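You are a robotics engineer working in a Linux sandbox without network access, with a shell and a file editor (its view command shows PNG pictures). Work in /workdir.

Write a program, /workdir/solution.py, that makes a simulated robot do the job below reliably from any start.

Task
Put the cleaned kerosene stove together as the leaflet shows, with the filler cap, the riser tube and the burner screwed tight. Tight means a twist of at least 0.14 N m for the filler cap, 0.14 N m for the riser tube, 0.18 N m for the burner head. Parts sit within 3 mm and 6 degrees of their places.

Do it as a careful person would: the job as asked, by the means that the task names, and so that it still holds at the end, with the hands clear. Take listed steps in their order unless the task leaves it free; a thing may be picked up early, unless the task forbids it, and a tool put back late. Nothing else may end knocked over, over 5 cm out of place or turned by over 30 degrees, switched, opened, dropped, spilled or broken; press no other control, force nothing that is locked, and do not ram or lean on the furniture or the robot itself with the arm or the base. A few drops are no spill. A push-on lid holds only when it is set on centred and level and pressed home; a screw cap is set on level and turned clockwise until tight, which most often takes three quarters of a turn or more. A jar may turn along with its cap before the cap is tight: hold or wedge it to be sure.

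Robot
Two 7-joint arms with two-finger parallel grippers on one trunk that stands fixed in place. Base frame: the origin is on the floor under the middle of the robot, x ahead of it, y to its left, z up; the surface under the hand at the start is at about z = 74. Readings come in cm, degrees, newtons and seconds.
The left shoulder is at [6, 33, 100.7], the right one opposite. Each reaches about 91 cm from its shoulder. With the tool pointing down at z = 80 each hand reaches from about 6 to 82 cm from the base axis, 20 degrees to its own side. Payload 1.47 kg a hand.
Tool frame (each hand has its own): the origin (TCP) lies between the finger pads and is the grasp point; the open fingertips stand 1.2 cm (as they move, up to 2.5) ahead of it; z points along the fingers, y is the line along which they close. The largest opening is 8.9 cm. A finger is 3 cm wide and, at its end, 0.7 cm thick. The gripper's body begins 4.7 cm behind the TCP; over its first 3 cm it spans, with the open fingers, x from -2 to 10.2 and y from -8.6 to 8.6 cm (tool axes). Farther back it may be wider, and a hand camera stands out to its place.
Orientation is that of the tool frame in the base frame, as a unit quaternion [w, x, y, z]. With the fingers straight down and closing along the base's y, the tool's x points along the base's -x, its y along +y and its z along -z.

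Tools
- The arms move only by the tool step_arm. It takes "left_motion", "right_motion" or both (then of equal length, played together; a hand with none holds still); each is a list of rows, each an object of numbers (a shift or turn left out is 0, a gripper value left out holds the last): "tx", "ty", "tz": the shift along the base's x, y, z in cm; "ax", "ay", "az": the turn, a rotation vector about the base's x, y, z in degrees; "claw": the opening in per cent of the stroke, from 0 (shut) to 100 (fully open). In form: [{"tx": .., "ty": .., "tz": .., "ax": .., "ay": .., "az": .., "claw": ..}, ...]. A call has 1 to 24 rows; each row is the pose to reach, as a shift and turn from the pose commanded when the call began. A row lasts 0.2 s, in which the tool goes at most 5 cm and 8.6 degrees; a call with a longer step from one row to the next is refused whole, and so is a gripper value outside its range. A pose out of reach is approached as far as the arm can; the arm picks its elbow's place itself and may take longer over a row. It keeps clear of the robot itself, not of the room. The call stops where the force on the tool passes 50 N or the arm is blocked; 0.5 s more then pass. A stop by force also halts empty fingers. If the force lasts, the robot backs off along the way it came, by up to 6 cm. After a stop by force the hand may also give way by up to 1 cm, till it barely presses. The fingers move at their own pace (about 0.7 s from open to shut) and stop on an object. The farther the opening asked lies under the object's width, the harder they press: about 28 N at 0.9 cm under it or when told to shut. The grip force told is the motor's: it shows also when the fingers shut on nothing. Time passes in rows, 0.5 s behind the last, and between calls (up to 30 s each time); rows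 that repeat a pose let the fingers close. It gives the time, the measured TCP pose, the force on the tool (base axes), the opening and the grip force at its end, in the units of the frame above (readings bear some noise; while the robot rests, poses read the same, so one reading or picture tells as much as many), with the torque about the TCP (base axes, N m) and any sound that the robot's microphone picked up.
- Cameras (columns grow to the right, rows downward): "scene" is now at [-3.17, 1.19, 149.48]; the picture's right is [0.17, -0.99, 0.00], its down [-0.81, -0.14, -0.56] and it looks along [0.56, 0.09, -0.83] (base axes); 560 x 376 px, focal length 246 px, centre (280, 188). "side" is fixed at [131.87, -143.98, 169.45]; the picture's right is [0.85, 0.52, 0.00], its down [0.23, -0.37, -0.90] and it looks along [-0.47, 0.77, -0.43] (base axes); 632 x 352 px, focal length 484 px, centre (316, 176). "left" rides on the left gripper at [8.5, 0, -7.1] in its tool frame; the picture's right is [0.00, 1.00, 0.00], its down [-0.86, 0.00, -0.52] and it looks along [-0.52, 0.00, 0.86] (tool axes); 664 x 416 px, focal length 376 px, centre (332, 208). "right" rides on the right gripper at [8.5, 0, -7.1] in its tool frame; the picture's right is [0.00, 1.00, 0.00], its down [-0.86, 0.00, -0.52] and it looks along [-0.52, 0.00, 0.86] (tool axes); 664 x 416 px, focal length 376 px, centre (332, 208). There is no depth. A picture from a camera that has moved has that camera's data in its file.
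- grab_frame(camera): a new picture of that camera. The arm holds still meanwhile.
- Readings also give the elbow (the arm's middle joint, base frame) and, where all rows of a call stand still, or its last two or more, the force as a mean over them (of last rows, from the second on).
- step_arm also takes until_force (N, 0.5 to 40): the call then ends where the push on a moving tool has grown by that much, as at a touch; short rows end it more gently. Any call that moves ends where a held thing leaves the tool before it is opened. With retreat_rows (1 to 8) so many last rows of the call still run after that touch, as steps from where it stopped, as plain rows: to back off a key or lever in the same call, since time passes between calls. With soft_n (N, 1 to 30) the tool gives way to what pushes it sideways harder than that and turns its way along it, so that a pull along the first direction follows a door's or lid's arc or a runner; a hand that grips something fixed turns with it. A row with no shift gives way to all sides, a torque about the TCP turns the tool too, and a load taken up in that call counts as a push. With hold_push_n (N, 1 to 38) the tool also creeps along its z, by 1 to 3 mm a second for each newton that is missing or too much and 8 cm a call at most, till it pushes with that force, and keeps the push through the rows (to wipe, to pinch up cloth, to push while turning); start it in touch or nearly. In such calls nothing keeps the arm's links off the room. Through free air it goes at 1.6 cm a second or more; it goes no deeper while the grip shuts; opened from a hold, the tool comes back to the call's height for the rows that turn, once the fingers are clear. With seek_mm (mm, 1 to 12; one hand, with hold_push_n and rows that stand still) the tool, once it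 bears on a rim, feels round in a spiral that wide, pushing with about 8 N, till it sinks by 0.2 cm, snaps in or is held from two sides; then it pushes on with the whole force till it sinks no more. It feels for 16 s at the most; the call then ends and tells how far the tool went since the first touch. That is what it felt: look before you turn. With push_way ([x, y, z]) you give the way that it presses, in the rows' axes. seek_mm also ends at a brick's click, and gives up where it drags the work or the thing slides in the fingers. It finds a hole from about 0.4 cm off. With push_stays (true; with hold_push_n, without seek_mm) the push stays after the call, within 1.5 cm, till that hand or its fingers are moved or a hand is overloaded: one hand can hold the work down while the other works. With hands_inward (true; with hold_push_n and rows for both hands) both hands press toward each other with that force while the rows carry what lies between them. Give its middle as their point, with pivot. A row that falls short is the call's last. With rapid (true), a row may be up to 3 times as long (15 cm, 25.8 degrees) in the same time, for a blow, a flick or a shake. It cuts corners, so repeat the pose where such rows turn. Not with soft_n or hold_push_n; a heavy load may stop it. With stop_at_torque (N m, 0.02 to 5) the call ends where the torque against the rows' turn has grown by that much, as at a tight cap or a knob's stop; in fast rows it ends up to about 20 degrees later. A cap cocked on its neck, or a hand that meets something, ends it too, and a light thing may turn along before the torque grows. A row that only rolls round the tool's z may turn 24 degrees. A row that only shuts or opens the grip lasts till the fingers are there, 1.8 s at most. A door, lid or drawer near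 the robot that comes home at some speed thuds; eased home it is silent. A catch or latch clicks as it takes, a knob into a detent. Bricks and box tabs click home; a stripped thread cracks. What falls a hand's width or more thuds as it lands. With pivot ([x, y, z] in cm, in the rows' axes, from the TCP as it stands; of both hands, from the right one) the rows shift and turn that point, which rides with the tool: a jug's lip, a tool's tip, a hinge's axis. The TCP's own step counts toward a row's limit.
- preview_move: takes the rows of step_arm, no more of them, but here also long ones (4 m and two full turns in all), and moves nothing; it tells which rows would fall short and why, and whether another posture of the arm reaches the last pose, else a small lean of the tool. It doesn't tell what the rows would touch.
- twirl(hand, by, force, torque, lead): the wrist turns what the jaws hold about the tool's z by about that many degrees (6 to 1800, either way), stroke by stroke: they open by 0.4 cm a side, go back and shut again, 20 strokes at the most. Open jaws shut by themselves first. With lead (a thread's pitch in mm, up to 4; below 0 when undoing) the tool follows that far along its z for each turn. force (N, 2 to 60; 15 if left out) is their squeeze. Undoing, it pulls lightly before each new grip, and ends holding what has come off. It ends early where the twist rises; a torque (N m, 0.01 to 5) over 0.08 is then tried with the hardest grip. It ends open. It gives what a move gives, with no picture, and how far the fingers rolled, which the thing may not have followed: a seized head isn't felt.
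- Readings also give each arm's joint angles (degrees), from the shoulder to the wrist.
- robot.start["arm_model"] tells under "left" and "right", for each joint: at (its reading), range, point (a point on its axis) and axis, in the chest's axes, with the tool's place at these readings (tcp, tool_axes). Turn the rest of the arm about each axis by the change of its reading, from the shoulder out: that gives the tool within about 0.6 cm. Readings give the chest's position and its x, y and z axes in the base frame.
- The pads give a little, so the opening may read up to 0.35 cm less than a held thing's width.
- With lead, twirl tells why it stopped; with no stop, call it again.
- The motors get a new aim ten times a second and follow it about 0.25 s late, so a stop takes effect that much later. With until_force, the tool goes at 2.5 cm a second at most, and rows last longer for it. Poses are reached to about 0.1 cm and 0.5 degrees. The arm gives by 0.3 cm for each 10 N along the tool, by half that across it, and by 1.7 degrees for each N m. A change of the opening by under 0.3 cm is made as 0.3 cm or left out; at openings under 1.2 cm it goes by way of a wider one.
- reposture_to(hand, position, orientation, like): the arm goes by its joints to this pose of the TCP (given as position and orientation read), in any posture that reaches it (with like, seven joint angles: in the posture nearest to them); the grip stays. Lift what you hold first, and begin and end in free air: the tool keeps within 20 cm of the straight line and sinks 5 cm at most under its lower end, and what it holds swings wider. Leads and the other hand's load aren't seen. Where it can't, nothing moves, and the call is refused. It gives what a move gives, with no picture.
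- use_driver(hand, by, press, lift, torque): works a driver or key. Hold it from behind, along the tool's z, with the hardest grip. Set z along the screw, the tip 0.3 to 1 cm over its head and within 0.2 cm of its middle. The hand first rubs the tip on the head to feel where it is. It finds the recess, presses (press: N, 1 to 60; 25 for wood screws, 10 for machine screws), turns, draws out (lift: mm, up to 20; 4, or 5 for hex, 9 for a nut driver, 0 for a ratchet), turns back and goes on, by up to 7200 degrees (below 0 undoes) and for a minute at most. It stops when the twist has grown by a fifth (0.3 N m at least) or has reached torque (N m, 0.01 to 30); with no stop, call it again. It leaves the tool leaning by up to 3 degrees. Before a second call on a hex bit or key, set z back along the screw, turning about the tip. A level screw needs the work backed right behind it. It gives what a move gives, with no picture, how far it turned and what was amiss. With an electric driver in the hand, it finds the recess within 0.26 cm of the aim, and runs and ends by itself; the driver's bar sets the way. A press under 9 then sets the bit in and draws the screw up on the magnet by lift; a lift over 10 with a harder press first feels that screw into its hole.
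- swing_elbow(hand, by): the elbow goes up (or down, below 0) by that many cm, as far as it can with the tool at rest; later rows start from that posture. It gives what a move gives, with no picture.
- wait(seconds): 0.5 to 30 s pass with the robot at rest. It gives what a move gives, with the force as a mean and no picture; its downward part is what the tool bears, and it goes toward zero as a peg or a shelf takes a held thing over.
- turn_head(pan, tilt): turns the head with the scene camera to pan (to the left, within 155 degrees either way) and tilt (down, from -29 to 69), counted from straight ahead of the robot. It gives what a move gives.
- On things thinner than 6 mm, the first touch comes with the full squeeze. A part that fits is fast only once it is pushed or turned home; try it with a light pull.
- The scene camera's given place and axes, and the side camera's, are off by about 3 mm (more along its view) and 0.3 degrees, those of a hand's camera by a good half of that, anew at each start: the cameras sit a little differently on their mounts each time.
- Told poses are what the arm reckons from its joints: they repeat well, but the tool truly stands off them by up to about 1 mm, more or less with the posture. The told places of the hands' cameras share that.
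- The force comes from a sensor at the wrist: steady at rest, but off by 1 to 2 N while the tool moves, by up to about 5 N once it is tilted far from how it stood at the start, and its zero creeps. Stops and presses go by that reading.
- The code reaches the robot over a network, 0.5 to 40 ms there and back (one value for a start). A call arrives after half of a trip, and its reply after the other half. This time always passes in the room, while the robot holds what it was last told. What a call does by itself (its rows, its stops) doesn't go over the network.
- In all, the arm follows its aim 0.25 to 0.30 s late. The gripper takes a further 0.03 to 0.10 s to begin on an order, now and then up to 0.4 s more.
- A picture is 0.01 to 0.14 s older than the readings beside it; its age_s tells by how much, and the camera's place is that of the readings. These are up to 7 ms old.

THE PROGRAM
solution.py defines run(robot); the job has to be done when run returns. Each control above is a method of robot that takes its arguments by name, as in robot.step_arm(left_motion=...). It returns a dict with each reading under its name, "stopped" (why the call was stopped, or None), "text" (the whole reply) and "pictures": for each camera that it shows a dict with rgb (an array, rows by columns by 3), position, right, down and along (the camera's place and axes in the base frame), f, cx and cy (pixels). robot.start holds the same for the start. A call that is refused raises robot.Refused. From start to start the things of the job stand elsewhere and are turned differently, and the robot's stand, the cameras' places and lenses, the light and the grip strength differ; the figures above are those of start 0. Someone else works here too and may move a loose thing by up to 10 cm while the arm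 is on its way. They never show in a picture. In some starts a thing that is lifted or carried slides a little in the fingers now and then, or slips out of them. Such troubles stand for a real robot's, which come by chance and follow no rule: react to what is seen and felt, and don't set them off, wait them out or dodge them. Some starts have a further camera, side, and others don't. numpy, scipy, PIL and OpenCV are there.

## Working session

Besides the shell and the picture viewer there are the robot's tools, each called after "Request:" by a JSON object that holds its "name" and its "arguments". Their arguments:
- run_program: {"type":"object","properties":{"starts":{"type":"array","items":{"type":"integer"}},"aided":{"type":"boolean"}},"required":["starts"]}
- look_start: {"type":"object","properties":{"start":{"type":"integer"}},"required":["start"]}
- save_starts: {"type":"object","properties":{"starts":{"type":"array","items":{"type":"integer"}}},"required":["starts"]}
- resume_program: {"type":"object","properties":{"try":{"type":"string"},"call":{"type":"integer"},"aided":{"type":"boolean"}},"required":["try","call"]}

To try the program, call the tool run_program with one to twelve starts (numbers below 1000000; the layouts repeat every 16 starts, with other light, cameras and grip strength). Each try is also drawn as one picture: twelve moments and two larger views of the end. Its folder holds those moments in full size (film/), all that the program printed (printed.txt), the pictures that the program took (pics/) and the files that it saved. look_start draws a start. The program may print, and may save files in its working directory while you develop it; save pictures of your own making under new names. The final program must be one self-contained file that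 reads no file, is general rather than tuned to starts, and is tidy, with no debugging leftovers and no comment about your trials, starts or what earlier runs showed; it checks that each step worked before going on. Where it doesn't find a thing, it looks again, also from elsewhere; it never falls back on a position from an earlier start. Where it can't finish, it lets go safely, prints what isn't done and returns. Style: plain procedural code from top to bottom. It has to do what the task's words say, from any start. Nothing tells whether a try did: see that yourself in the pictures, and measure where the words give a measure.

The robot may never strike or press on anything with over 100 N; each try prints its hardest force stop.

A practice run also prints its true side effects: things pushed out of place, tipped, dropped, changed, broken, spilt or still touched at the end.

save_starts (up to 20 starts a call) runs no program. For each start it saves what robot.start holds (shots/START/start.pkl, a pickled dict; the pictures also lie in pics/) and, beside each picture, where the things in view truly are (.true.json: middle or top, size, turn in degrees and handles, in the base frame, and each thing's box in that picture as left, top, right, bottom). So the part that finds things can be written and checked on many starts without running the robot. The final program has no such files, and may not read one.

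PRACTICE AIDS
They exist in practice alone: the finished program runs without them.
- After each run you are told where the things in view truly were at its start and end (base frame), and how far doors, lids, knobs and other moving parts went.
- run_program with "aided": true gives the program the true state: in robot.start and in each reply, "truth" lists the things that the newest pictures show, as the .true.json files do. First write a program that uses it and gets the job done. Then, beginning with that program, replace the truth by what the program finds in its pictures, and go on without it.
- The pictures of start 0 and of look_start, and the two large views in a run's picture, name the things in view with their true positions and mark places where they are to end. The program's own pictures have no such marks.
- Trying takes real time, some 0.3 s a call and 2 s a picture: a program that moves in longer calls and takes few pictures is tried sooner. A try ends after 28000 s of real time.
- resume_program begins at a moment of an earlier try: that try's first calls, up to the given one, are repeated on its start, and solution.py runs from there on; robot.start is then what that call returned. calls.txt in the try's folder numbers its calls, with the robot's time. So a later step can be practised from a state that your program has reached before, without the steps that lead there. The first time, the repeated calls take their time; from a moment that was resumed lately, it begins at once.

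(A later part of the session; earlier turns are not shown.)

```bash
cd /workdir && cat src/30_fit.py src/35_search.py
```

```text
# ------------------------------------------------------- fitting shapes to edges
# A view is a picture with its camera's pose 'T', with the shapes that may hide something
# in it, 'hiders', as (mesh, pose) pairs, and with a mask of the pixels whose edges count, 'fresh'.


def project(view, points):
    """Pixels and depths of points."""
    c = (np.asarray(points, float) - view['T'][:3, 3]) @ view['T'][:3, :3]
    depth = np.maximum(c[..., 2], 0.5)
    return view['f'] * c[..., :2] / depth[..., None] + view['centre'], depth


def rays(view, pixels):
    d = (np.asarray(pixels, float) - view['centre']) / view['f']
    return np.concatenate([d, np.ones_like(d[..., :1])], -1) @ view['T'][:3, :3].T


def on_level(view, pixels, z):
    """Where the rays through pixels meet the height z."""
    d, eye = rays(view, pixels), view['T'][:3, 3]
    return eye + d * ((z - eye[2]) / np.minimum(d[..., 2:], -1e-3))


def inside(view, pixels, margin=2):
    h, w = view['rgb'].shape[:2]
    return ((pixels >= margin) & (pixels <= np.array([w, h]) - 1 - margin)).all(-1)


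def sample(image, pixels):
    u = np.asarray(pixels, np.float32)
    flat = u.reshape(len(u), -1, 2)
    out = cv2.remap(image, flat, None, cv2.INTER_LINEAR, borderMode=cv2.BORDER_REPLICATE)
    return out.reshape(u.shape[:-1] + image.shape[2:])


def facing(view, shape, T):
    eye = apply(np.linalg.inv(T), view['T'][:3, 3])
    return ((eye - shape['V'][shape['F'][:, 0]]) * shape['N']).sum(1) > 0


def covered(view, shapes, pixels, depth):
    """Which of the pixels show one of the shapes nearer than the given depth."""
    hit = np.zeros(len(pixels), bool)
    for shape, T in shapes if len(pixels) else ():
        u, d = project(view, apply(T, shape['V']))
        F = shape['F'][facing(view, shape, T)]
        F = F[(u[F].max(1) > pixels.min(0)).all(1) & (u[F].min(1) < pixels.max(0)).all(1) & (d[F].min(1) > 0.5)]
        corners = np.dstack([u[F], np.ones(F.shape)])
        solid = np.abs(np.linalg.det(corners)) > 1e-4
        if solid.any():
            to_weights = np.linalg.inv(corners[solid]).transpose(2, 1, 0).astype(np.float32)
            weights = np.c_[pixels, np.ones(len(pixels))].astype(np.float32) @ to_weights
            i, j = np.nonzero(weights.min(0) > -1e-4)
            nearness = (weights[:, i, j].T / d[F[solid]][j]).sum(1)
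            hit[i[nearness * np.broadcast_to(depth, hit.shape)[i] > 1]] = True
    return hit


def outline(view, shape, T, spacing=3.0, rim=False):
    """Points on the shape's visible edges, or on its silhouette alone (rim).

    Returns their own coordinates, their pixels, the outward normals, and which lie on a contour.
    """
    front = facing(view, shape, T)
    E = shape['E']
    contour = front[E[:, 2]] != front[E[:, 3]]
    use = contour | (shape['sharp'] & front[E[:, 2]] & (not rim))
    E, contour = E[use], contour[use]
    E = np.where(front[E[:, 2:3]], E, E[:, [1, 0, 3, 2]])
    u, _ = project(view, apply(T, shape['V']))
    along = u[E[:, 1]] - u[E[:, 0]]
    length = np.linalg.norm(along, axis=1) + 1e-9
    ends = np.cumsum(length)
    at = np.arange(spacing / 2, ends[-1], max(spacing, ends[-1] / 1500))
    k = np.searchsorted(ends, at)
    back = ((ends[k] - at) / length[k])[:, None]
    own = shape['V'][E[k, 0]] * back + shape['V'][E[k, 1]] * (1 - back)
    normal = along[k, ::-1] * [-1, 1] / length[k, None]
    pixels, depth = project(view, apply(T, own))
    seen = inside(view, pixels, 3)
    seen[seen] = ~covered(view, [(shape, T)], (pixels + 0.3 * normal * contour[k, None])[seen], depth[seen] - 0.12)
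    if rim:
        seen[seen] = ~covered(view, [(shape, T)], (pixels + 1.5 * normal)[seen], 1e3)
    for side in (-2, 2):
        seen[seen] = ~covered(view, view['hiders'], (pixels + side * normal)[seen], depth[seen])
    return own[seen], pixels[seen], normal[seen], contour[k][seen]


def edge_peaks(view, pixels, normal, reach):
    """Offsets and strengths (0 to 1) of the picture's edges across each point."""
    s = np.arange(-reach - 1, reach + 1.01, 0.5)
    line = pixels[:, None] + normal[:, None] * s[:, None]
    side = normal[:, None, ::-1] * [-1, 1]
    strip = sum(sample(view['rgb'], line + k * side) for k in (-1, 0, 1)) / 3
    step = strip[:, 2:] - strip[:, :-2]
    grey = step.mean(2, keepdims=True)
    slope = np.sqrt(grey[..., 0] ** 2 + ((step - grey) ** 2).sum(2))
    a, b, c = slope[:, :-2], slope[:, 1:-1], slope[:, 2:]
    peak = (b > a) & (b >= c)
    offset = s[2:-2] + np.where(peak, 0.25 * (a - c) / np.minimum(a - 2 * b + c, -1e-6), 0)
    contrast = (b / (3.0 + 0.05 * strip[:, 2:-2].mean(2))) ** 2
    return offset, peak * sample(view['fresh'], line[:, 2:-2]) * contrast / (1 + contrast) * np.sqrt(b / (b.max(1, keepdims=True) + 1e-6))


def fit(shape, T, views, spread, reach=(6, 3, 2), prior=None, rim=False):
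    """Moves the shape (if None, each view's own) onto the edges in the views.

    spread says how far it may be from the prior pose: cm along and degrees about
    that pose's own axes. Returns the pose and the share of its edges that are seen.
    """
    prior = T if prior is None else prior
    stiffness = np.diag(1 / np.r_[spread[:3], np.radians(spread[3:])] ** 2)
    support = 0.0
    for far in reach:
        found = []
        for view in views:
            own, pixels, normal, contour = outline(view, shape or view['shape'], T, rim=rim)
            if len(own):
                found.append((view, own, pixels, normal, np.where(contour, 1, 0.5), *edge_peaks(view, pixels, normal, far)))
        if not found:
            return T, 0.0
        for width in np.geomspace(far * 0.6, max(far * 0.2, 0.6), 6):
            away = np.r_[(T[:3, 3] - prior[:3, 3]) @ prior[:3, :3], np.radians(rotvec(prior[:3, :3].T @ T[:3, :3]))]
            A, b, agree, total = stiffness.copy(), -stiffness @ away, 0.0, 0.0
            for view, own, pixels, normal, weight, offset, strength in found:
                P = apply(T, own)
                u, depth = project(view, P)
                miss = offset - ((u - pixels) * normal).sum(1)[:, None]
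                w = strength * np.exp(-0.5 * (miss / width) ** 2)
                mass = w.sum(1)
                g = np.c_[view['f'] * normal, -((u - view['centre']) * normal).sum(1)] / depth[:, None]
                g = g @ view['T'][:3, :3].T
                J = np.c_[g @ prior[:3, :3], np.cross(P - T[:3, 3], g) @ prior[:3, :3]]
                trust = 0.2 * weight / (mass + 0.25)
                A += J.T @ (J * (trust * mass)[:, None])
                b += J.T @ (trust * (w * miss).sum(1))
                agree, total = agree + weight @ w.max(1), total + weight.sum()
            d = np.linalg.solve(A, b)
            T = frame(cv2.Rodrigues(prior[:3, :3] @ d[3:])[0] @ T[:3, :3], T[:3, 3] + prior[:3, :3] @ d[:3])
            support = agree / max(total, 20)
    return T, support

# ------------------------------------------------------------ searching for things

BRASS, DARK, RED, GREY, PLAIN, FRESH = range(2, 8)
TONES = {'pan ring': DARK, 'flame cap': DARK, 'flame ring': None, 'leg': DARK, 'pump plunger': RED, 'board': GREY, 'rack': GREY}
LEVEL = ('tank body', 'tank fittings', 'rack blocks', *PLATES)
INVERTIBLE = ('filler cap', 'pump plunger', 'spirit cup', 'burner head', 'flame cap')
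CUE_STEP = np.float32(1 / 30)   # cues are kept as bytes, in steps of this size
TEMPLATES = {}


def middle(name):
    V = SHAPES[name]['V']
    return (V.min(0) + V.max(0)) / 2


def rests(name):
    """The rotations in which a thing can rest on a flat top, but for its heading."""
    if name in PROFILES and name not in LEVEL:
        half = np.array(PROFILES[name], float)
        hull = cv2.convexHull(np.float32(np.r_[half, half * [-1, 1]]))[:, 0]
        sides = np.roll(hull, -1, 0) - hull
        tilts = {round(abs(heading(side))) for side in sides if np.linalg.norm(side) > 1.1} | {180}
        return [rot(Y, tilt) for tilt in sorted(tilts) if tilt < 170 or name in INVERTIBLE]
    return [rot(X, 90), rot(X, -90), rot(Y, 78.3), rot(Y, -90)] if name == 'leg' else [np.eye(3)]


def template(name, R):
    """For the thing turned by R and seen from above: 40 points on its silhouette and 24 on any of its edges.

    Each comes with its outward normal, about the thing's middle and in its own axes.
    """
    eye = frame(R.T @ rot(X, 180), middle(name) + R.T @ Z * 40)
    view = {'T': eye, 'f': 800, 'centre': np.array([500, 500]), 'rgb': np.empty((1000, 1000, 0)), 'hiders': []}
    points = []
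    for rim, count in ((True, 40), (False, 24)):
        own, pixels, normal, _ = outline(view, SHAPES[name], np.eye(4), rim=rim)
        order = np.argsort(np.arctan2(*(pixels - 500).T))
        pick = order[np.arange(count) * len(order) // count]
        points.append(np.stack([own[pick] - middle(name), normal[pick] @ eye[:3, :2].T]))
    return np.concatenate(points, 1).astype(np.float32)


def brass(rgb):
    """How surely each pixel is yellowish, or so bright that it has no colour left."""
    r, g, b = np.moveaxis(rgb, -1, 0)
    yellow = np.minimum(((r - b) / (r + b + 10) - 0.12) / 0.15, ((g - b) / (np.abs(r - b) + 5) - 0.2) / 0.2)
    return np.clip(np.maximum(yellow, (rgb.min(-1) - 215) / 20), 0, 1)


def silhouettes(view, shapes):
    mask = np.zeros(view['rgb'].shape[:2], np.uint8)
    for shape, T in shapes:
        for corners in project(view, apply(T, shape['V']))[0][shape['F']]:
            cv2.fillConvexPoly(mask, np.int32(np.clip(corners, -9999, 9999)), 1)
    return mask


def cues(view, blur):
    """For each pixel: the direction of its edge (two numbers), its four tones, whether it is in plain view, and fresh too."""
    if blur not in view['cues']:
        light = np.log(view['rgb'] + 12)
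        gx, gy = (cv2.Sobel(light, -1, k, 1 - k, scale=1 / 8) for k in (1, 0))
        xx, yy, xy = (gx * gx).sum(2), (gy * gy).sum(2), (gx * gy).sum(2)
        edges = np.dstack([xx - yy, 2 * xy]) / (xx + yy + 0.004)[..., None]
        red = np.clip(3 * (light[..., 0] + light[..., 2] - 2 * light[..., 1]) - 1, 0, 1)
        grey = np.clip(4 * (light[..., 0] - light[..., 2]), -9, 0.5)
        maps = np.dstack([edges * (1 + blur / 3) * view['fresh'][..., None], brass(view['rgb']), 10 - 2.5 * light.mean(2), red, grey])
        maps = cv2.GaussianBlur(maps, (0, 0), blur)
        plain = cv2.erode(1 - silhouettes(view, view['hiders']), np.ones((7, 7)), borderValue=0)
        maps = np.dstack([maps, plain, plain * view['fresh']]) / CUE_STEP
        view['cues'][blur] = np.clip(maps.round(), -127, 127).astype(np.int8).reshape(-1, 8)
    return view['cues'][blur]


def cues_at(view, blur, u):
    """The cues at pixels, which are given as columns and rows."""
    h, w = view['rgb'].shape[:2]
    index = np.clip(u[1] + 0.5, 0, h - 1).astype(int) * w + np.clip(u[0] + 0.5, 0, w - 1).astype(int)
    return cues(view, blur).take(index, 0) * CUE_STEP


def templates(name, rotations, eye):
    """A thing's templates, which of them suits each of many poses, and its rotation; eye points from each to the camera."""
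    if name not in TEMPLATES:
        rolled = [rot(X, 90) @ rot(Z, roll) for roll in range(0, 360, 20)] if name == 'leg' else rests(name)
        turned = [rot(Y, -a) for a in range(0, 181, 10)] if name in PROFILES else rolled
        TEMPLATES[name] = np.array([template(name, R) for R in turned]), np.array([R[2] for R in turned])
    shapes, sides = TEMPLATES[name]
    if name not in PROFILES:
        return shapes, np.argmax((eye[:, None] @ rotations)[:, 0] @ sides.T, 1), rotations
    axis = rotations[:, :, 2]
    side = np.cross(axis, eye) + 1e-6
    sine = np.linalg.norm(side, axis=1)
    side /= sine[:, None]
    slant = np.degrees(np.arctan2(sine, (axis * eye).sum(1)))
    return shapes, np.round(slant / 10).astype(int), np.stack([np.cross(side, axis), side, axis], 2)


def edges_across(there, n):
    """How well the cues there show edges with the normals n, as a mean for each pose."""
    return ((there[..., 0] * (n[0] ** 2 - n[1] ** 2) + there[..., 1] * 2 * n[0] * n[1]) * there[..., PLAIN]).mean(1)


def likeness(name, views, centres, rotations, blur, step=1):
    """How well the views show the thing at each of many poses of its middle; about 1 at best.

    A leg is bright steel, which may be lighter or darker than what lies on both its sides. Its edges do not run on past its ends.
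    """
    total, seen = np.zeros((2, len(centres)))
    tone, rim = TONES.get(name, BRASS), 40 // step
    for view in views:
        some = inside(view, project(view, centres)[0], -12 * np.abs(SHAPES[name]['V'][:, :2]).max())
        eye = view['T'][:3, 3] - centres[some]
        shapes, which, R = templates(name, rotations[some], eye)
        own, axes = shapes[:, :, ::step][which], np.float32(R.transpose(0, 2, 1) @ view['T'][:3, :3])
        points, normals = (own @ axes[:, None]).transpose(1, 3, 0, 2)
        points = points - np.float32(eye @ view['T'][:3, :3]).T[:, :, None]
        slope = points[:2] / np.maximum(points[2], 0.5)
        n = normals[:2] - slope * normals[2]
        n /= np.sqrt(n[0] ** 2 + n[1] ** 2 + 1e-9)
        u = slope * np.float32(view['f']) + np.float32(view['centre'])[:, None, None]
        on = cues_at(view, blur, u)
        within, beyond = (cues_at(view, blur, (u + side * (1 + blur) * n)[..., :rim]) for side in (-1, 1))
        score = edges_across(on, n)
        if tone:
            contrast = (np.clip(within[..., tone] - beyond[..., tone], -1, 1) * on[:, :rim, FRESH]).mean(1)
        if name == 'leg':
            past = points[..., :rim] + 10 * np.sign(own[:, 0, :rim, 2]) * axes[:, 2].T[:, :, None]
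            past = cues_at(view, blur, past[:2] / np.maximum(past[2], 0.5) * view['f'] + view['centre'][:, None, None])
            score = 0.7 * score + 0.4 * np.abs(contrast) - np.maximum(edges_across(past, n[..., :rim]), 0)
            within[..., BRASS] *= np.clip(2 * within[..., GREY], 0, 1)
        elif tone:
            score = 0.6 * score + (0.4 * contrast if tone != RED else np.minimum(contrast, 0.25))
        if tone in (DARK, None):
            score -= 0.5 * (within[..., BRASS] * on[:, :rim, PLAIN]).mean(1)
        total[some] += score
        seen[some] += on[..., PLAIN].mean(1)
    return total / (np.maximum(seen, min(0.8 * len(views), 1.5)) + 0.1 * min(len(views), 2))


def promising(name, views, spots):
    """The spots where the views show the thing's colour."""
    tone = TONES.get(name, BRASS)
    if tone not in (BRASS, RED) or name == 'rack blocks':
        return spots
    shown = np.zeros(len(spots), bool)
    for height in (1.5, 3, 7):
        there = np.array([cues_at(view, 3, project(view, np.c_[spots, np.full(len(spots), TABLE + height)])[0].T) for view in views])
        shown |= (there[..., tone] * there[..., PLAIN]).sum(0) > 0.25 * there[..., PLAIN].sum(0)
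    if not shown.any():
        return spots
    return spots[cKDTree(spots[shown]).query(spots, distance_upper_bound=5)[0] < (4 if tone == RED else 1)]


def ground(points):
    """The height of the table, or of the plate on it, under each point."""
    height = np.full(points.shape[:-1], TABLE)
    for name, (low, high) in PLATES.items():
        if name in POSES:
            own = apply(np.linalg.inv(POSES[name]), points)
            height[(own[..., 0] > low[0]) & (own[..., 0] < high[0]) & (own[..., 1] > low[1]) & (own[..., 1] < high[1])] += PLATE
    return height


def resting(name, centres, rotations):
    """The heights at which the middle of a thing so placed and turned touches the ground."""
    if name in LEVEL:
        return np.full(len(centres), TABLE + middle(name)[2])
    points = (POINTS[name][::1 + len(POINTS[name]) // 500] - middle(name)) @ rotations.transpose(0, 2, 1)
    return (ground(points + centres[:, None]) - points[..., 2]).max(1) + PLATE * (name == 'pan ring')


def laid(name, spot, R):
    """The pose of a thing that rests, turned by R, with its middle over the spot."""
    centre = np.r_[spot, 0.0]
    centre[2] = resting(kind(name), centre[None], R[None])[0]
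    return frame(R, centre - R @ middle(kind(name)))


def search(name, views, spots):
    """The likeliest poses of a thing that rests near one of the spots (x, y), the best first, with their likeness."""
    size = np.ptp(SHAPES[name]['V'], axis=0).max()
    spots = promising(name, views, spots)
    if size > 30:
        spots = spots[np.unique(np.round(spots / 1.5), axis=0, return_index=True)[1]]
    centres = np.c_[spots, np.zeros(len(spots))]
    floor = TABLE if name in LEVEL else ground(centres)
    found = []
    for rest in rests(name):
        centres[:, 2] = floor + resting(name, np.zeros((1, 3)), rest[None]) - TABLE
        round_ = name in PROFILES and abs(rest[2, 2]) > 0.99
        for yaw in np.arange(0, 360, 360 if round_ else 30 if size < 10 else 8):
            R = rot(Z, yaw) @ rest
            score = likeness(name, views, centres, np.broadcast_to(R, (len(spots), 3, 3)), 6 if size > 30 else 3, 2)
            found += [(score[i], centres[i].copy(), R) for i in np.argsort(-score)[:40]]
    seeds, count = [], 48 if name == 'leg' else 12
    for score, centre, R in sorted(found, key=lambda f: -f[0]):
        if len(seeds) < count and all(np.linalg.norm(centre - c) > 1.5 or angle(R[:, 2], S[:, 2]) > 35 for c, S in seeds):
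            seeds.append((centre, R))
    best = []
    for T, score in sorted((anneal(name, views, *seed, size) for seed in seeds), key=lambda f: -f[1]):
        if all(distance(T, P)[0] > 0.5 or angle(T[:3, 2], P[:3, 2]) > 12 for P, _ in best):
            best.append((T, score))
    return best


def anneal(name, views, centre, R, size):
    """Climbs to the likeliest low resting pose near the given one by trying ever smaller changes."""
    chance = np.random.default_rng(0)
    lean = 0 if name in LEVEL else 0.8 / size
    for width, blur in ((1, 3), (1, 3), (0.7, 2), (0.5, 2), (0.5, 1), (0.35, 1), (0.25, 1), (0.15, 1)):
        change = chance.normal(0, width, (200, 6)) * [0.5, 0.5, 0, lean, lean, 1.2 / size]
        change[:80, 3:5], change[0] = 0, 0
        centres, rotations = centre + change[:, :3], Rotation.from_rotvec(change[:, 3:]).as_matrix() @ R
        centres[:, 2] = resting(name, centres, rotations)
        score = likeness(name, views, centres, rotations, blur)
        best = np.argmax(score - 0.4 * centres[:, 2])
        centre, R = centres[best], rotations[best]
    return frame(R, centre - R @ middle(name)), score[best]


def refine(name, T, views, reach=(4, 2.5, 2)):
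    """Fits the pose of a resting thing from a close guess; where the ground is even, it lies flat on it."""
    spread = np.array([0.5, 0.5, 0.5, 5, 5, 5.0])
    floor = ground(apply(T, POINTS[name]))
    if name in ('tank', *PLATES):
        T, spread = frame(rot(Z, heading(T[:3, 0])), [*T[:2, 3], TABLE]), [0.5, 0.5, 0.08, 0.15, 0.15, 4]
    elif abs(T[2, 2]) > 0.98 and np.ptp(floor[apply(T, POINTS[name])[:, 2] < T[2, 3] + 9]) == 0 or abs(T[2, 2]) > 0.995:
        T = laid(name, apply(T, middle(name))[:2], swing(T[:3, 2], Z * T[2, 2]) @ T[:3, :3])
        spread = [0.5, 0.5, 0.08, 0.7, 0.7, 5]
    return fit(SHAPES[name], T, views, spread, reach)


def candidates(name, views, spots):
    """Fitted poses of a thing that rests near one of the spots, the best first, each with its merit."""
    guesses = search({'tank': 'tank body', 'rack': 'rack blocks'}.get(name, name), views, spots)
    if name == 'tank':
        rotations = np.array([rot(Z, yaw) for yaw in range(0, 360, 2)])
        centres = guesses[0][0][:3, 3] + rotations @ middle('tank fittings')
        score = likeness('tank fittings', views, centres, rotations, 2)
        peaks = np.nonzero(score == ndimage.maximum_filter1d(score, 15, mode='wrap'))[0]
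        guesses = [anneal('tank fittings', views, centres[i], rotations[i], 18) for i in sorted(peaks, key=lambda i: -score[i])[:3]]
    elif name in PLATES:
        both = [T @ turn(Z, half) for T, _ in guesses[:2] for half in (0, 180)]
        guesses = sorted((anneal(name, views, apply(T, middle(name)), T[:3, :3], 30) for T in both), key=lambda f: -f[1])
    found = []
    for T, score in guesses[:5]:
        if not found or score > 0.7 * guesses[0][1]:
            T, support = refine(name, T, views)
            found.append((T, (score + support) / 2 - 0.06 * (T[2, 2] < -0.9)))
    return sorted(found, key=lambda f: -f[1])
```

```bash
cd /workdir && cat src/40_arms.py src/45_camera.py src/50_travel.py
```

```text
# ---------------------------------------------------------------------- arms

HANDS = ('left', 'right')
CAMERA_AXES = Rotation.from_matrix(np.array([[0, 1, 0], [-0.8563, 0, -0.5165], [-0.5165, 0, 0.8563]]).T).as_matrix()
SHOULDERS = {'left': np.array([6, 33, 100.7]), 'right': np.array([6, -33, 100.7])}
STROKE = 8.89


def other(hand):
    return HANDS[1 - HANDS.index(hand)]


class Trouble(Exception):
    """A step did not work out; the message says which."""


def call(control, **arguments):
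    """Works one of the robot's controls and checks that the hands still hold their loads."""
    STATE['now'] = getattr(STATE['robot'], control)(**arguments)
    for hand in HANDS:
        name = STATE[hand]['load']
        if name and gap(hand) < STATE[hand]['held at'] - min(0.45, 0.6 * STATE[hand]['held at']):
            STATE[hand]['load'] = None
            STATE['fallen'][name] = [POSES[name]], tool(hand) @ STATE[hand]['grip']
            STATE['lost'].add(name)
            raise Trouble('the %s slipped out of the fingers' % name)
    return STATE['now']


def reading(hand, what):
    return np.array(STATE['now'][hand + '_' + what], float)


def gap(hand):
    return float(reading(hand, 'finger_gap'))


def told_pose(hand):
    return frame(Rotation.from_quat(np.roll(reading(hand, 'orientation'), -1)).as_matrix(), reading(hand, 'position'))


def tool(hand):
    """The tool's pose, in the same reckoning as the hand's last picture."""
    return STATE[hand]['bias'] @ told_pose(hand)


def pointing_down(azimuth, p=(0, 0, 0)):
    """The tool pose with the fingers straight down and the camera toward the azimuth."""
    return frame(rot(Z, azimuth) @ rot(X, 180), p)


def upright(T):
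    """The tool pose swung so that the fingers point straight down."""
    return frame(swing(T[:3, 2], -Z) @ T[:3, :3], T[:3, 3])


def forward(hand, q):
    """The tool's pose, the joints' axes and points on them, for the joint angles q."""
    model = STATE['robot'].start['arm_model'][hand]
    R, t = np.eye(3), np.array(STATE['robot'].start['chest position'])
    axes, points = np.array(model['axis']), np.array(model['point'])
    for i, change in enumerate(np.radians(q - np.array(model['at']))):
        after = R @ cv2.Rodrigues(axes[i] * change)[0]
        at = R @ points[i] + t
        R, t = after, at - after @ points[i]
        axes[i], points[i] = R @ axes[i], at
    return frame(R @ np.array(model['tool_axes']).T, R @ model['tcp'] + t), axes, points


def limits(hand):
    return np.array(STATE['robot'].start['arm_model'][hand]['range']).T


def inverse(hand, T, q, relax=25, spare=4):
    """Joint angles near q that reach T, eased toward a plain posture; None if there are none."""
    low, high = limits(hand)
    q = np.array(q, float)
    for i in range(relax + 12):
        now, axes, points = forward(hand, q)
        error = np.r_[(T[:3, 3] - now[:3, 3]) / 30, cv2.Rodrigues(T[:3, :3] @ now[:3, :3].T)[0].ravel()]
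        if i >= relax and np.linalg.norm(error) < 2e-3:
            return q if (q > low + spare).all() and (q < high - spare).all() else None
        J = np.r_[np.cross(axes, now[:3, 3] - points).T / 30, axes.T]
        solve = J.T @ np.linalg.inv(J @ J.T + 1e-3 * np.eye(6))
        step = solve @ error
        if i < relax:
            pull = np.maximum(low + 30 - q, 0) - np.maximum(q - high + 30, 0) - q * [0, 0, 0.3, 0, 0.05, 0, 0]
            step += (np.eye(7) - solve @ J) @ np.radians(pull)
        q += np.degrees(step * min(1, 0.5 / (np.abs(step).max() + 1e-9)))
        if i < relax:
            q[4::2] = (q[4::2] + 180) % 360 - 180
    return None


def posture(hand, T):
    """Plain elbow-up joint angles for the tool pose T, or None."""
    side = 1 if hand == 'right' else -1
    wrist = apply(T, [0, 0, -24]) - SHOULDERS[hand]
    if np.linalg.norm(wrist) > 80:
        return None
    toward = heading(wrist)
    roll = (side * (toward - heading(upright(T)[:3, 0])) + 180) % 360 - 180
    q = inverse(hand, T, [side * toward, -10, 0, 120, 0, 70, roll])
    if q is None or abs(q[4]) < 115:
        return q
    flipped = inverse(hand, T, [*q[:4], q[4] - 180 * np.sign(q[4]), -q[5], q[6] - 180 * np.sign(q[6])])
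    return q if flipped is None else flipped


def between(A, B, share):
    R = Rotation.from_rotvec(rotvec(B[:3, :3] @ A[:3, :3].T) * share, degrees=True).as_matrix()
    return frame(R @ A[:3, :3], A[:3, 3] + share * (B[:3, 3] - A[:3, 3]))


def distance(A, B):
    """The shift and the turn from one pose to another."""
    return np.linalg.norm(A[:3, 3] - B[:3, 3]), np.linalg.norm(rotvec(B[:3, :3] @ A[:3, :3].T))


def row(way=(0, 0, 0), spin=(0, 0, 0), opening=None):
    values = dict(zip(('tx', 'ty', 'tz', 'ax', 'ay', 'az'), map(float, np.r_[way, spin])))
    if opening is not None:
        values['claw'] = float(np.clip(100 * opening / STROKE, 0, 100))
    return values


def ordered(hand):
    """The pose that the next rows count from: the one that the tool was last sent to, if it is there."""
    off, turned = distance(STATE[hand]['sent'], told_pose(hand))
    return STATE[hand]['sent'] if off < 0.15 and turned < 0.6 else told_pose(hand)


def play(hand, rows, **options):
    start, last = ordered(hand), list(rows[-1].values())
    reply = call('step_arm', **{hand + '_motion': rows}, **options)
    end = frame(cv2.Rodrigues(np.radians(last[3:6]))[0] @ start[:3, :3], start[:3, 3] + last[:3])
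    STATE[hand]['sent'] = told_pose(hand) if reply['stopped'] else end
    return reply


def move(hand, T, pace=2.5, opening=None, **options):
    """Moves the tool straight to T at pace cm a row. Returns why it did not get there, or None."""
    start = STATE[hand]['bias'] @ ordered(hand)
    way, spin = T[:3, 3] - start[:3, 3], rotvec(T[:3, :3] @ start[:3, :3].T)
    count = int(max(1, np.linalg.norm(way) / pace + 0.99, np.linalg.norm(spin) / 7 + 0.99))
    shares = np.r_[0, np.arange(1, count + 1) / count, 1]
    if pace > 1 and count > 1:
        shares = np.r_[0, np.arange(0.4, count) / count, 1, 1]
    for k in range(0, len(shares) - 1, 24):
        reply = play(hand, [row(way * s, spin * s, opening) for s in shares[k + 1:k + 25] - shares[k]], **options)
        if reply['stopped']:
            return reply['stopped']
    return 'it fell short' if distance(tool(hand), T)[0] > 1 else None


def set_gap(hand, opening):
    play(hand, [row(opening=opening)] * 2)

# ------------------------------------------------------------------- cameras

TOLD_MOUNT = {'left': frame(CAMERA_AXES, (8.53, 0, -7.12)), 'right': frame(CAMERA_AXES, (8.53, 0, -6.95))}


def in_the_way(hand, T):
    """The fingers, the knuckles and the load, as (mesh, pose) pairs for the tool pose T."""
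    name, hiders = STATE[hand]['load'], [(finger_shape(gap(hand)), T), (knuckle_shape(gap(hand)), T)]
    return hiders + [(SHAPES[kind(name)], T @ STATE[hand]['grip'])] if name else hiders


def look(hand):
    """Takes a picture with the hand's camera."""
    picture = STATE['robot'].grab_frame(camera=hand)['pictures'][hand]
    axes = Rotation.from_matrix(np.array([picture['right'], picture['down'], picture['along']]).T).as_matrix()
    T = frame(axes, picture['position']) @ np.linalg.inv(TOLD_MOUNT[hand])
    STATE[hand]['bias'] = T @ np.linalg.inv(told_pose(hand))
    rgb = cv2.GaussianBlur(picture['rgb'].astype(np.float32), (0, 0), 0.6)
    return {'rgb': rgb, 'T': T @ STATE[hand]['mount'], 'f': picture['f'], 'centre': np.array([picture['cx'], picture['cy']]) - 0.5,
            'tool': T, 'hand': hand, 'gap': gap(hand), 'hiders': in_the_way(hand, T), 'fresh': np.ones_like(rgb[..., 0]), 'cues': {}}


def calibrate(hand, views):
    """Finds how the camera sits on its mount from the fingers' outlines at several openings."""
    seen = [{**view, 'T': TOLD_MOUNT[hand], 'hiders': [(view['hiders'][1][0], np.eye(4))], 'shape': view['hiders'][0][0]} for view in views]
    centre = shift(TOLD_MOUNT[hand][:3, 3])
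    for view in seen:
        view['shape'] = {**view['shape'], 'V': view['shape']['V'] - centre[:3, 3]}
    tries = [fit(None, centre @ shift(dx, 0, dz), seen, [0.25] * 3 + [0.17] * 3, (12, 7, 4, 2, 2), centre, True)
             for dx, dz in ((0, 0), (0.25, 0.25), (-0.25, -0.25))]
    T, support = max(tries, key=lambda t: t[1])
    STATE[hand]['mount'] = centre @ np.linalg.inv(T) @ TOLD_MOUNT[hand]
    for view in views:
        view['T'] = view['tool'] @ STATE[hand]['mount']
    return support


def camera_pose(hand, target, azimuth, slant, range_):
    """The tool pose that puts the camera range_ from the target, on the azimuth's side and slant from above it."""
    R = rot(Z, azimuth) @ rot(Y, slant - 31.1) @ rot(X, 180)
    eye = np.asarray(target, float) - R @ CAMERA_AXES[:, 2] * range_
    return frame(R, eye - R @ TOLD_MOUNT[hand][:3, 3])

# -------------------------------------------------------------------- travel

NOTHING = np.array([[500.0, 0, 0]])
PARKED = {'left': pointing_down(-90, (24, 52, 112)), 'right': pointing_down(90, (24, -52, 112))}
SWEEPS = np.array([0.5, 0.5, 0.4, 0.4, 0.2, 0.2, 0.1])   # how far a degree of each joint counts
MARGINS = np.array([0.1, 0.1, 0.15, 0.15, 0.4, 0.4, 0.8, 0.8, 0.8, 1.2])


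def hand_points(T, opening):
    boxes = [np.mgrid[tuple(slice(a, b, 1j * (2 + (b - a) // 1.5)) for a, b in zip(*corners))] for corners in hand_boxes(opening)]
    return apply(T, np.vstack([grid.reshape(3, -1).T for grid in boxes]))


def arm_points(hand, q, opening):
    """Points on the hand and the arm for the joint angles q."""
    T, _, joints = forward(hand, q)
    line = np.vstack([np.linspace(joints[a], joints[b], n) for a, b, n in ((1, 3, 7), (3, 4, 10), (4, 6, 4))] +
                     [np.linspace(joints[1], joints[1] - 25 * Z, 6)])
    ball = [6 * unit(d) for d in np.mgrid[-1:2, -1:2, -1:2].reshape(3, -1).T]
    return np.r_[hand_points(T, opening), (line[:, None] + ball).reshape(-1, 3)]


def things(*but):
    """Points on all that is on the table, but for the named things."""
    but = [*but, *(STATE[hand]['load'] for hand in HANDS)]
    return np.vstack([STATE['clutter']] + [apply(T, POINTS[kind(name)]) for name, T in POSES.items() if name not in but])


def obstacles(hand):
    """Points on what the hand must keep clear of: the things, the other arm and its load."""
    beside, name = other(hand), STATE[other(hand)]['load']
    load = apply(tool(beside) @ STATE[beside]['grip'], POINTS[kind(name)]) if name else NOTHING
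    return np.r_[things(), arm_points(beside, reading(beside, 'joint angles'), gap(beside)), load]


def surroundings(hand, *but):
    """A search tree of what the hand must keep clear of once the other one is parked, but for the named things."""
    return cKDTree(np.r_[things(*but), arm_points(other(hand), posture(other(hand), PARKED[other(hand)]), STROKE)])


def clearance(T, opening, points):
    """How far the hand at T is from the points and the table, beyond a margin for each of its parts."""
    boxes = hand_boxes(opening)
    own = apply(np.linalg.inv(T), points)
    own = own[(np.abs(own - [0, 0, -12]) < [14, 13, 19]).all(1), None]
    apart = np.maximum(boxes[:, 0] - own, own - boxes[:, 1]).max(2).min(0, initial=4)
    above = T[2, 3] + np.minimum(boxes[:, 0] * T[2, :3], boxes[:, 1] * T[2, :3]).sum(1) - TABLE
    return (np.minimum(apart, above) - MARGINS).min()


def arm_clearance(hand, q, tree):
    """How far the forearm and the wrist are from the things, the table and the other shoulder's column."""
    T, _, joints = forward(hand, q)
    forearm = np.r_[np.linspace(joints[3], joints[4], 8), np.linspace(joints[4], joints[6], 3)]
    away = np.r_[forearm, apply(T, np.outer([0, -10, -20, -28], Z))] - SHOULDERS[other(hand)]
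    column = np.linalg.norm(away - np.clip(away[:, 2:], -25, 9) * Z, axis=1).min()
    return min(tree.query(forearm, distance_upper_bound=20)[0].min() - 7, forearm[:, 2].min() - TABLE - 7, column - 20)


def mishaps(hand, T):
    """How often the hand has failed to get to a pose like T."""
    return sum(distance(T, P)[0] < 6.5 and distance(T, P)[1] < 20 for P in STATE[hand]['missed'])


def slack(name):
    """How far a part may slide in the fingers."""
    return 4.0 if name in LEGS else 1.0


def room_at(hand, T, opening, tree, sliding=False):
    """The clearance of the hand and its load, if asked also after a slide."""
    room, name = clearance(T, opening, tree.data), STATE[hand]['load']
    if name:
        points = apply(T @ STATE[hand]['grip'], POINTS[kind(name)][::4])
        points = np.r_[points, points - slack(name) * Z] if sliding else points
        room = min(room, tree.query(points, distance_upper_bound=4)[0].min(), points[:, 2].min() - TABLE)
    return room


def ease(hand, T, openings, tree):
    """How well the hand can work at T, with room around and above it and the wrist far from its stops.

    None if it cannot.
    """
    if angle(T[:3, 2], -Z) > 82:
        return None
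    room = min(clearance(T, opening, tree.data) for opening in openings)
    q = posture(hand, T) if room > 0 else None
    arm_room = 0 if q is None else arm_clearance(hand, q, tree)
    if arm_room < 1:
        return None
    back = T @ shift(0, 0, -5)
    if posture(hand, back) is None or min(clearance(shift(0, 0, up) @ back, max(openings), tree.data) for up in (0, 5, 12)) < 0.9:
        return None
    rolled, stretched = (q[6] / 220) ** 4, (np.linalg.norm(T[:3, 3] - SHOULDERS[hand]) / 110) ** 4
    folded, straight_wrist = (max(q[3] - 155, 0) / 25) ** 2, max(30 - abs(q[5]), 0) / 60
    leaning, cramped = (angle(T[:3, 2], -Z) / 120) ** 2, max(3 - arm_room, 0) / 4
    return min(room, 0.3) - rolled - stretched - folded - straight_wrist - leaning - cramped - 0.5 * mishaps(hand, T)


def room_between(hand, a, b, tree):
    """The least clearance of the arm, the hand and its load on the way between two postures; it gives up under 0.8.

    A way that swings wide or low, or tips the load about, has none, because the robot would not take it.
    """
    steps = np.linspace(0, 1, int(np.abs(b - a) @ SWEEPS) + 2)
    A, B = forward(hand, a)[0], forward(hand, b)[0]
    line, least = np.linspace(A[:3, 3], B[:3, 3], 30), 9
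    for share in np.concatenate([steps[k::4] for k in (2, 0, 1, 3)]):
        q = a + share * (b - a)
        T = forward(hand, q)[0]
        if np.linalg.norm(line - T[:3, 3], axis=1).min() > 18 or T[2, 3] < line[:, 2].min() - 4:
            return 0
        if STATE[hand]['load'] and angle(A[2, :3], T[2, :3]) + angle(T[2, :3], B[2, :3]) > angle(A[2, :3], B[2, :3]) + 35:
            return 0
        least = min(least, room_at(hand, T, gap(hand), tree, True), arm_clearance(hand, q, tree))
        if least < 0.8:
            break
    return least


def exits(hand, T, opening, tree, q=None):
    """Poses straight above T, and from a tight spot also aslant, as far as there is room and reach.

    Each comes with its posture, which follows on from q if that is given.
    """
    found, room = [], room_at(hand, T, opening, tree)
    aslant = [-T[:3, 2]] + [unit(rot(Z, a) @ X + 0.5 * Z) for a in range(0, 360, 60)]
    for way, lengths in [(Z, (0, 3, 6, 10, 15, 21, 28, 36))] + [(way, (1.5, 3, 5, 8)) for way in aslant]:
        for length in lengths:
            P = shift(length * way) @ T
            there = posture(hand, P) if q is None else inverse(hand, P, q, 0, 0) if length else q
            if there is None or room_at(hand, P, opening, tree) < min(room, 0.5) - 0.2:
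                break
            found.append((P, there))
        if way is Z and room >= 0.8 and len(found) >= 3 and arm_clearance(hand, found[0][1], tree) > 1.5:
            break
    return found


def detours(hand, A, B):
    """Lists of (pose, posture) to pass between A and B: none, one aside, or two with the fingers down to unwind the wrist."""
    halfway, across = between(A, B, 0.5), unit(np.cross(B[:3, 3] - A[:3, 3], Z))
    poses = [shift(across * aside + Z * up) @ P for P in ([halfway, upright(halfway)] if halfway[2, 2] > -0.95 else [halfway])
             for aside in (0, 10, -10, 20, -20) for up in (4, 12, 20, 28)]
    found = [[]] + [[(P, q)] for P in poses for q in [posture(hand, P)] if q is not None]
    for up in (8, 18) if STATE[hand]['load'] and max(A[2, 2], B[2, 2]) > -0.95 else ():
        ends = ([shift(0, 0, up) @ upright(T) @ turn(Z, roll) for roll in (0, 50, -50)] for T in (A, B))
        firsts, seconds = ([(P, q) for P in some for q in [posture(hand, P)] if q is not None] for some in ends)
        found += [[first, second] for first in firsts for second in seconds]
    return found


def roundabout(hand, rises, falls, tree):
    """A way from one of the rises to one of the falls, through postures picked at random in free air; None if there is none."""
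    chance, stops = np.random.default_rng(), rises + falls
    for R in Rotation.random(600, random_state=chance).as_matrix():
        P = frame(R, chance.uniform([22, -30, 98], [60, 30, 122]) + Y * SHOULDERS[hand] / 2)
        q = posture(hand, P) if R[2, 2] < -0.2 and room_at(hand, P, gap(hand), tree, True) > 2.2 else None
        if q is not None and q[3] < 155:
            stops.append((P, q))
    angles = np.array([q for _, q in stops])
    lengths, free = (np.abs(angles[:, None] - angles) @ SWEEPS + 5) ** 1.3, set()
    for _ in range(300):
        totals, before, _ = dijkstra(lengths, indices=range(len(rises)), min_only=True, return_predecessors=True)
        way = [len(rises) + np.argmin(totals[len(rises):][:len(falls)])]
        while before[way[0]] >= 0:
            way.insert(0, before[way[0]])
        for i, j in zip(way, way[1:]):
            if (i, j) not in free and room_between(hand, angles[i], angles[j], tree) < 1.2:
                lengths[i, j] = np.inf
                break
            free.add((i, j))
        else:
            return [stops[k] for k in way] if len(way) > 1 else None
    return None


def clear_ways(hand, T, opening, tree, lowest):
    """Yields ways to T that go up, across, perhaps by a detour, and down, as lists of (pose, posture).

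    They begin and end at the two lowest heights or above, as far as the arm reaches.
    """
    start = tool(hand)
    ends = exits(hand, start, gap(hand), tree, reading(hand, 'joint angles')), exits(hand, T, opening, tree)
    rises, falls = ([end for end in some if end[0][2, 3] > z - 0.5] or some[-1:] for some, z in zip(ends, lowest))
    ways = [[a, *detour, b] for detour in detours(hand, start, T) for a in rises for b in falls]
    lengths = [np.linalg.norm(np.diff([start[:3, 3], *(P[:3, 3] for P, _ in way), T[:3, 3]], axis=0), axis=1).sum() + 6 * len(way)
               for way in ways]
    rooms, narrow = {}, []
    for k in np.argsort(lengths):
        while narrow and lengths[k] > lengths[narrow[0]] + 30:
            yield ways[narrow.pop(0)]
        room = 9
        for a, b in zip(ways[k], ways[k][1:]):
            if room >= 0.8 and (id(a), id(b)) not in rooms:
                rooms[id(a), id(b)] = room_between(hand, a[1], b[1], tree)
            room = min(room, rooms.get((id(a), id(b)), 0))
        if room >= 2:
            yield ways[k]
        elif room >= 0.8:
            narrow.append(k)
    yield from (ways[k] for k in narrow)
    yield roundabout(hand, rises, falls, tree) if falls else None


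def jump(hand, T, q, splits=3):
    """Takes the arm by its joints to T, in shorter stages if the robot refuses. Returns whether it got there."""
    told = np.linalg.inv(STATE[hand]['bias']) @ T
    try:
        call('reposture_to', hand=hand, position=told[:3, 3].tolist(), like=q.tolist(),
             orientation=np.roll(Rotation.from_matrix(told[:3, :3]).as_quat(), 1).tolist())
    except STATE['robot'].Refused:
        halfway = (reading(hand, 'joint angles') + q) / 2
        return splits > 0 and jump(hand, forward(hand, halfway)[0], halfway, splits - 1) and jump(hand, T, q, splits - 1)
    STATE[hand]['sent'] = told
    return distance(tool(hand), T)[0] < 1


def glide(hand, T, tree):
    """Takes the tool straight to T, if there is room and reach and it need not turn far. Returns whether it got there."""
    start = tool(hand)
    room = min(room_at(hand, between(start, T, share), gap(hand), tree, True) for share in np.linspace(0, 1, 40))
    if room < 0.8 or distance(start, T)[1] > 50:
        return False
    way = [row(T[:3, 3] - start[:3, 3], rotvec(T[:3, :3] @ start[:3, :3].T))]
    return 'fall short' not in STATE['robot'].preview_move(**{hand + '_motion': way})['text'] and not move(hand, T)


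def go(hand, T, opening=None):
    """Takes the tool to T over or round what is in the way, and sets the opening before it comes down."""
    tree, heights = cKDTree(obstacles(hand)), np.array([tool(hand)[2, 3], T[2, 3]])
    for higher, skipped in (((0, 0), 0), ((3, 3), 0), ((6, 6), 0), ((10, 10), 0), ((10, 15), 3), ((0, 0), 6), ((0, 0), 20)):
        way = next(islice(clear_ways(hand, T, opening or gap(hand), tree, heights + higher), skipped, None), None)
        if way is None:
            ways_out = exits(hand, tool(hand), gap(hand), tree, reading(hand, 'joint angles'))
            move(hand, max(ways_out, key=lambda out: min(room_at(hand, out[0], gap(hand), tree), arm_clearance(hand, out[1], tree)))[0])
            continue
        if distance(tool(hand), way[0][0])[0] > 0.3:
            move(hand, way[0][0])
        if all(jump(hand, P, q) or glide(hand, P, tree) for P, q in way[1:]):
            if opening and abs(opening - gap(hand)) > 0.15:
                set_gap(hand, opening)
            if distance(tool(hand), T)[0] < 0.3 or not move(hand, T):
                return
            break
    STATE[hand]['missed'].append(T)
    raise Trouble('the %s hand did not get through' % hand)


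def park(hand):
    if distance(tool(hand), PARKED[hand])[0] > 3:
        go(hand, PARKED[hand])


def engage(hand):
    """Makes room for the hand by putting the other one aside."""
    park(other(hand))
    STATE['engaged'] = hand
```

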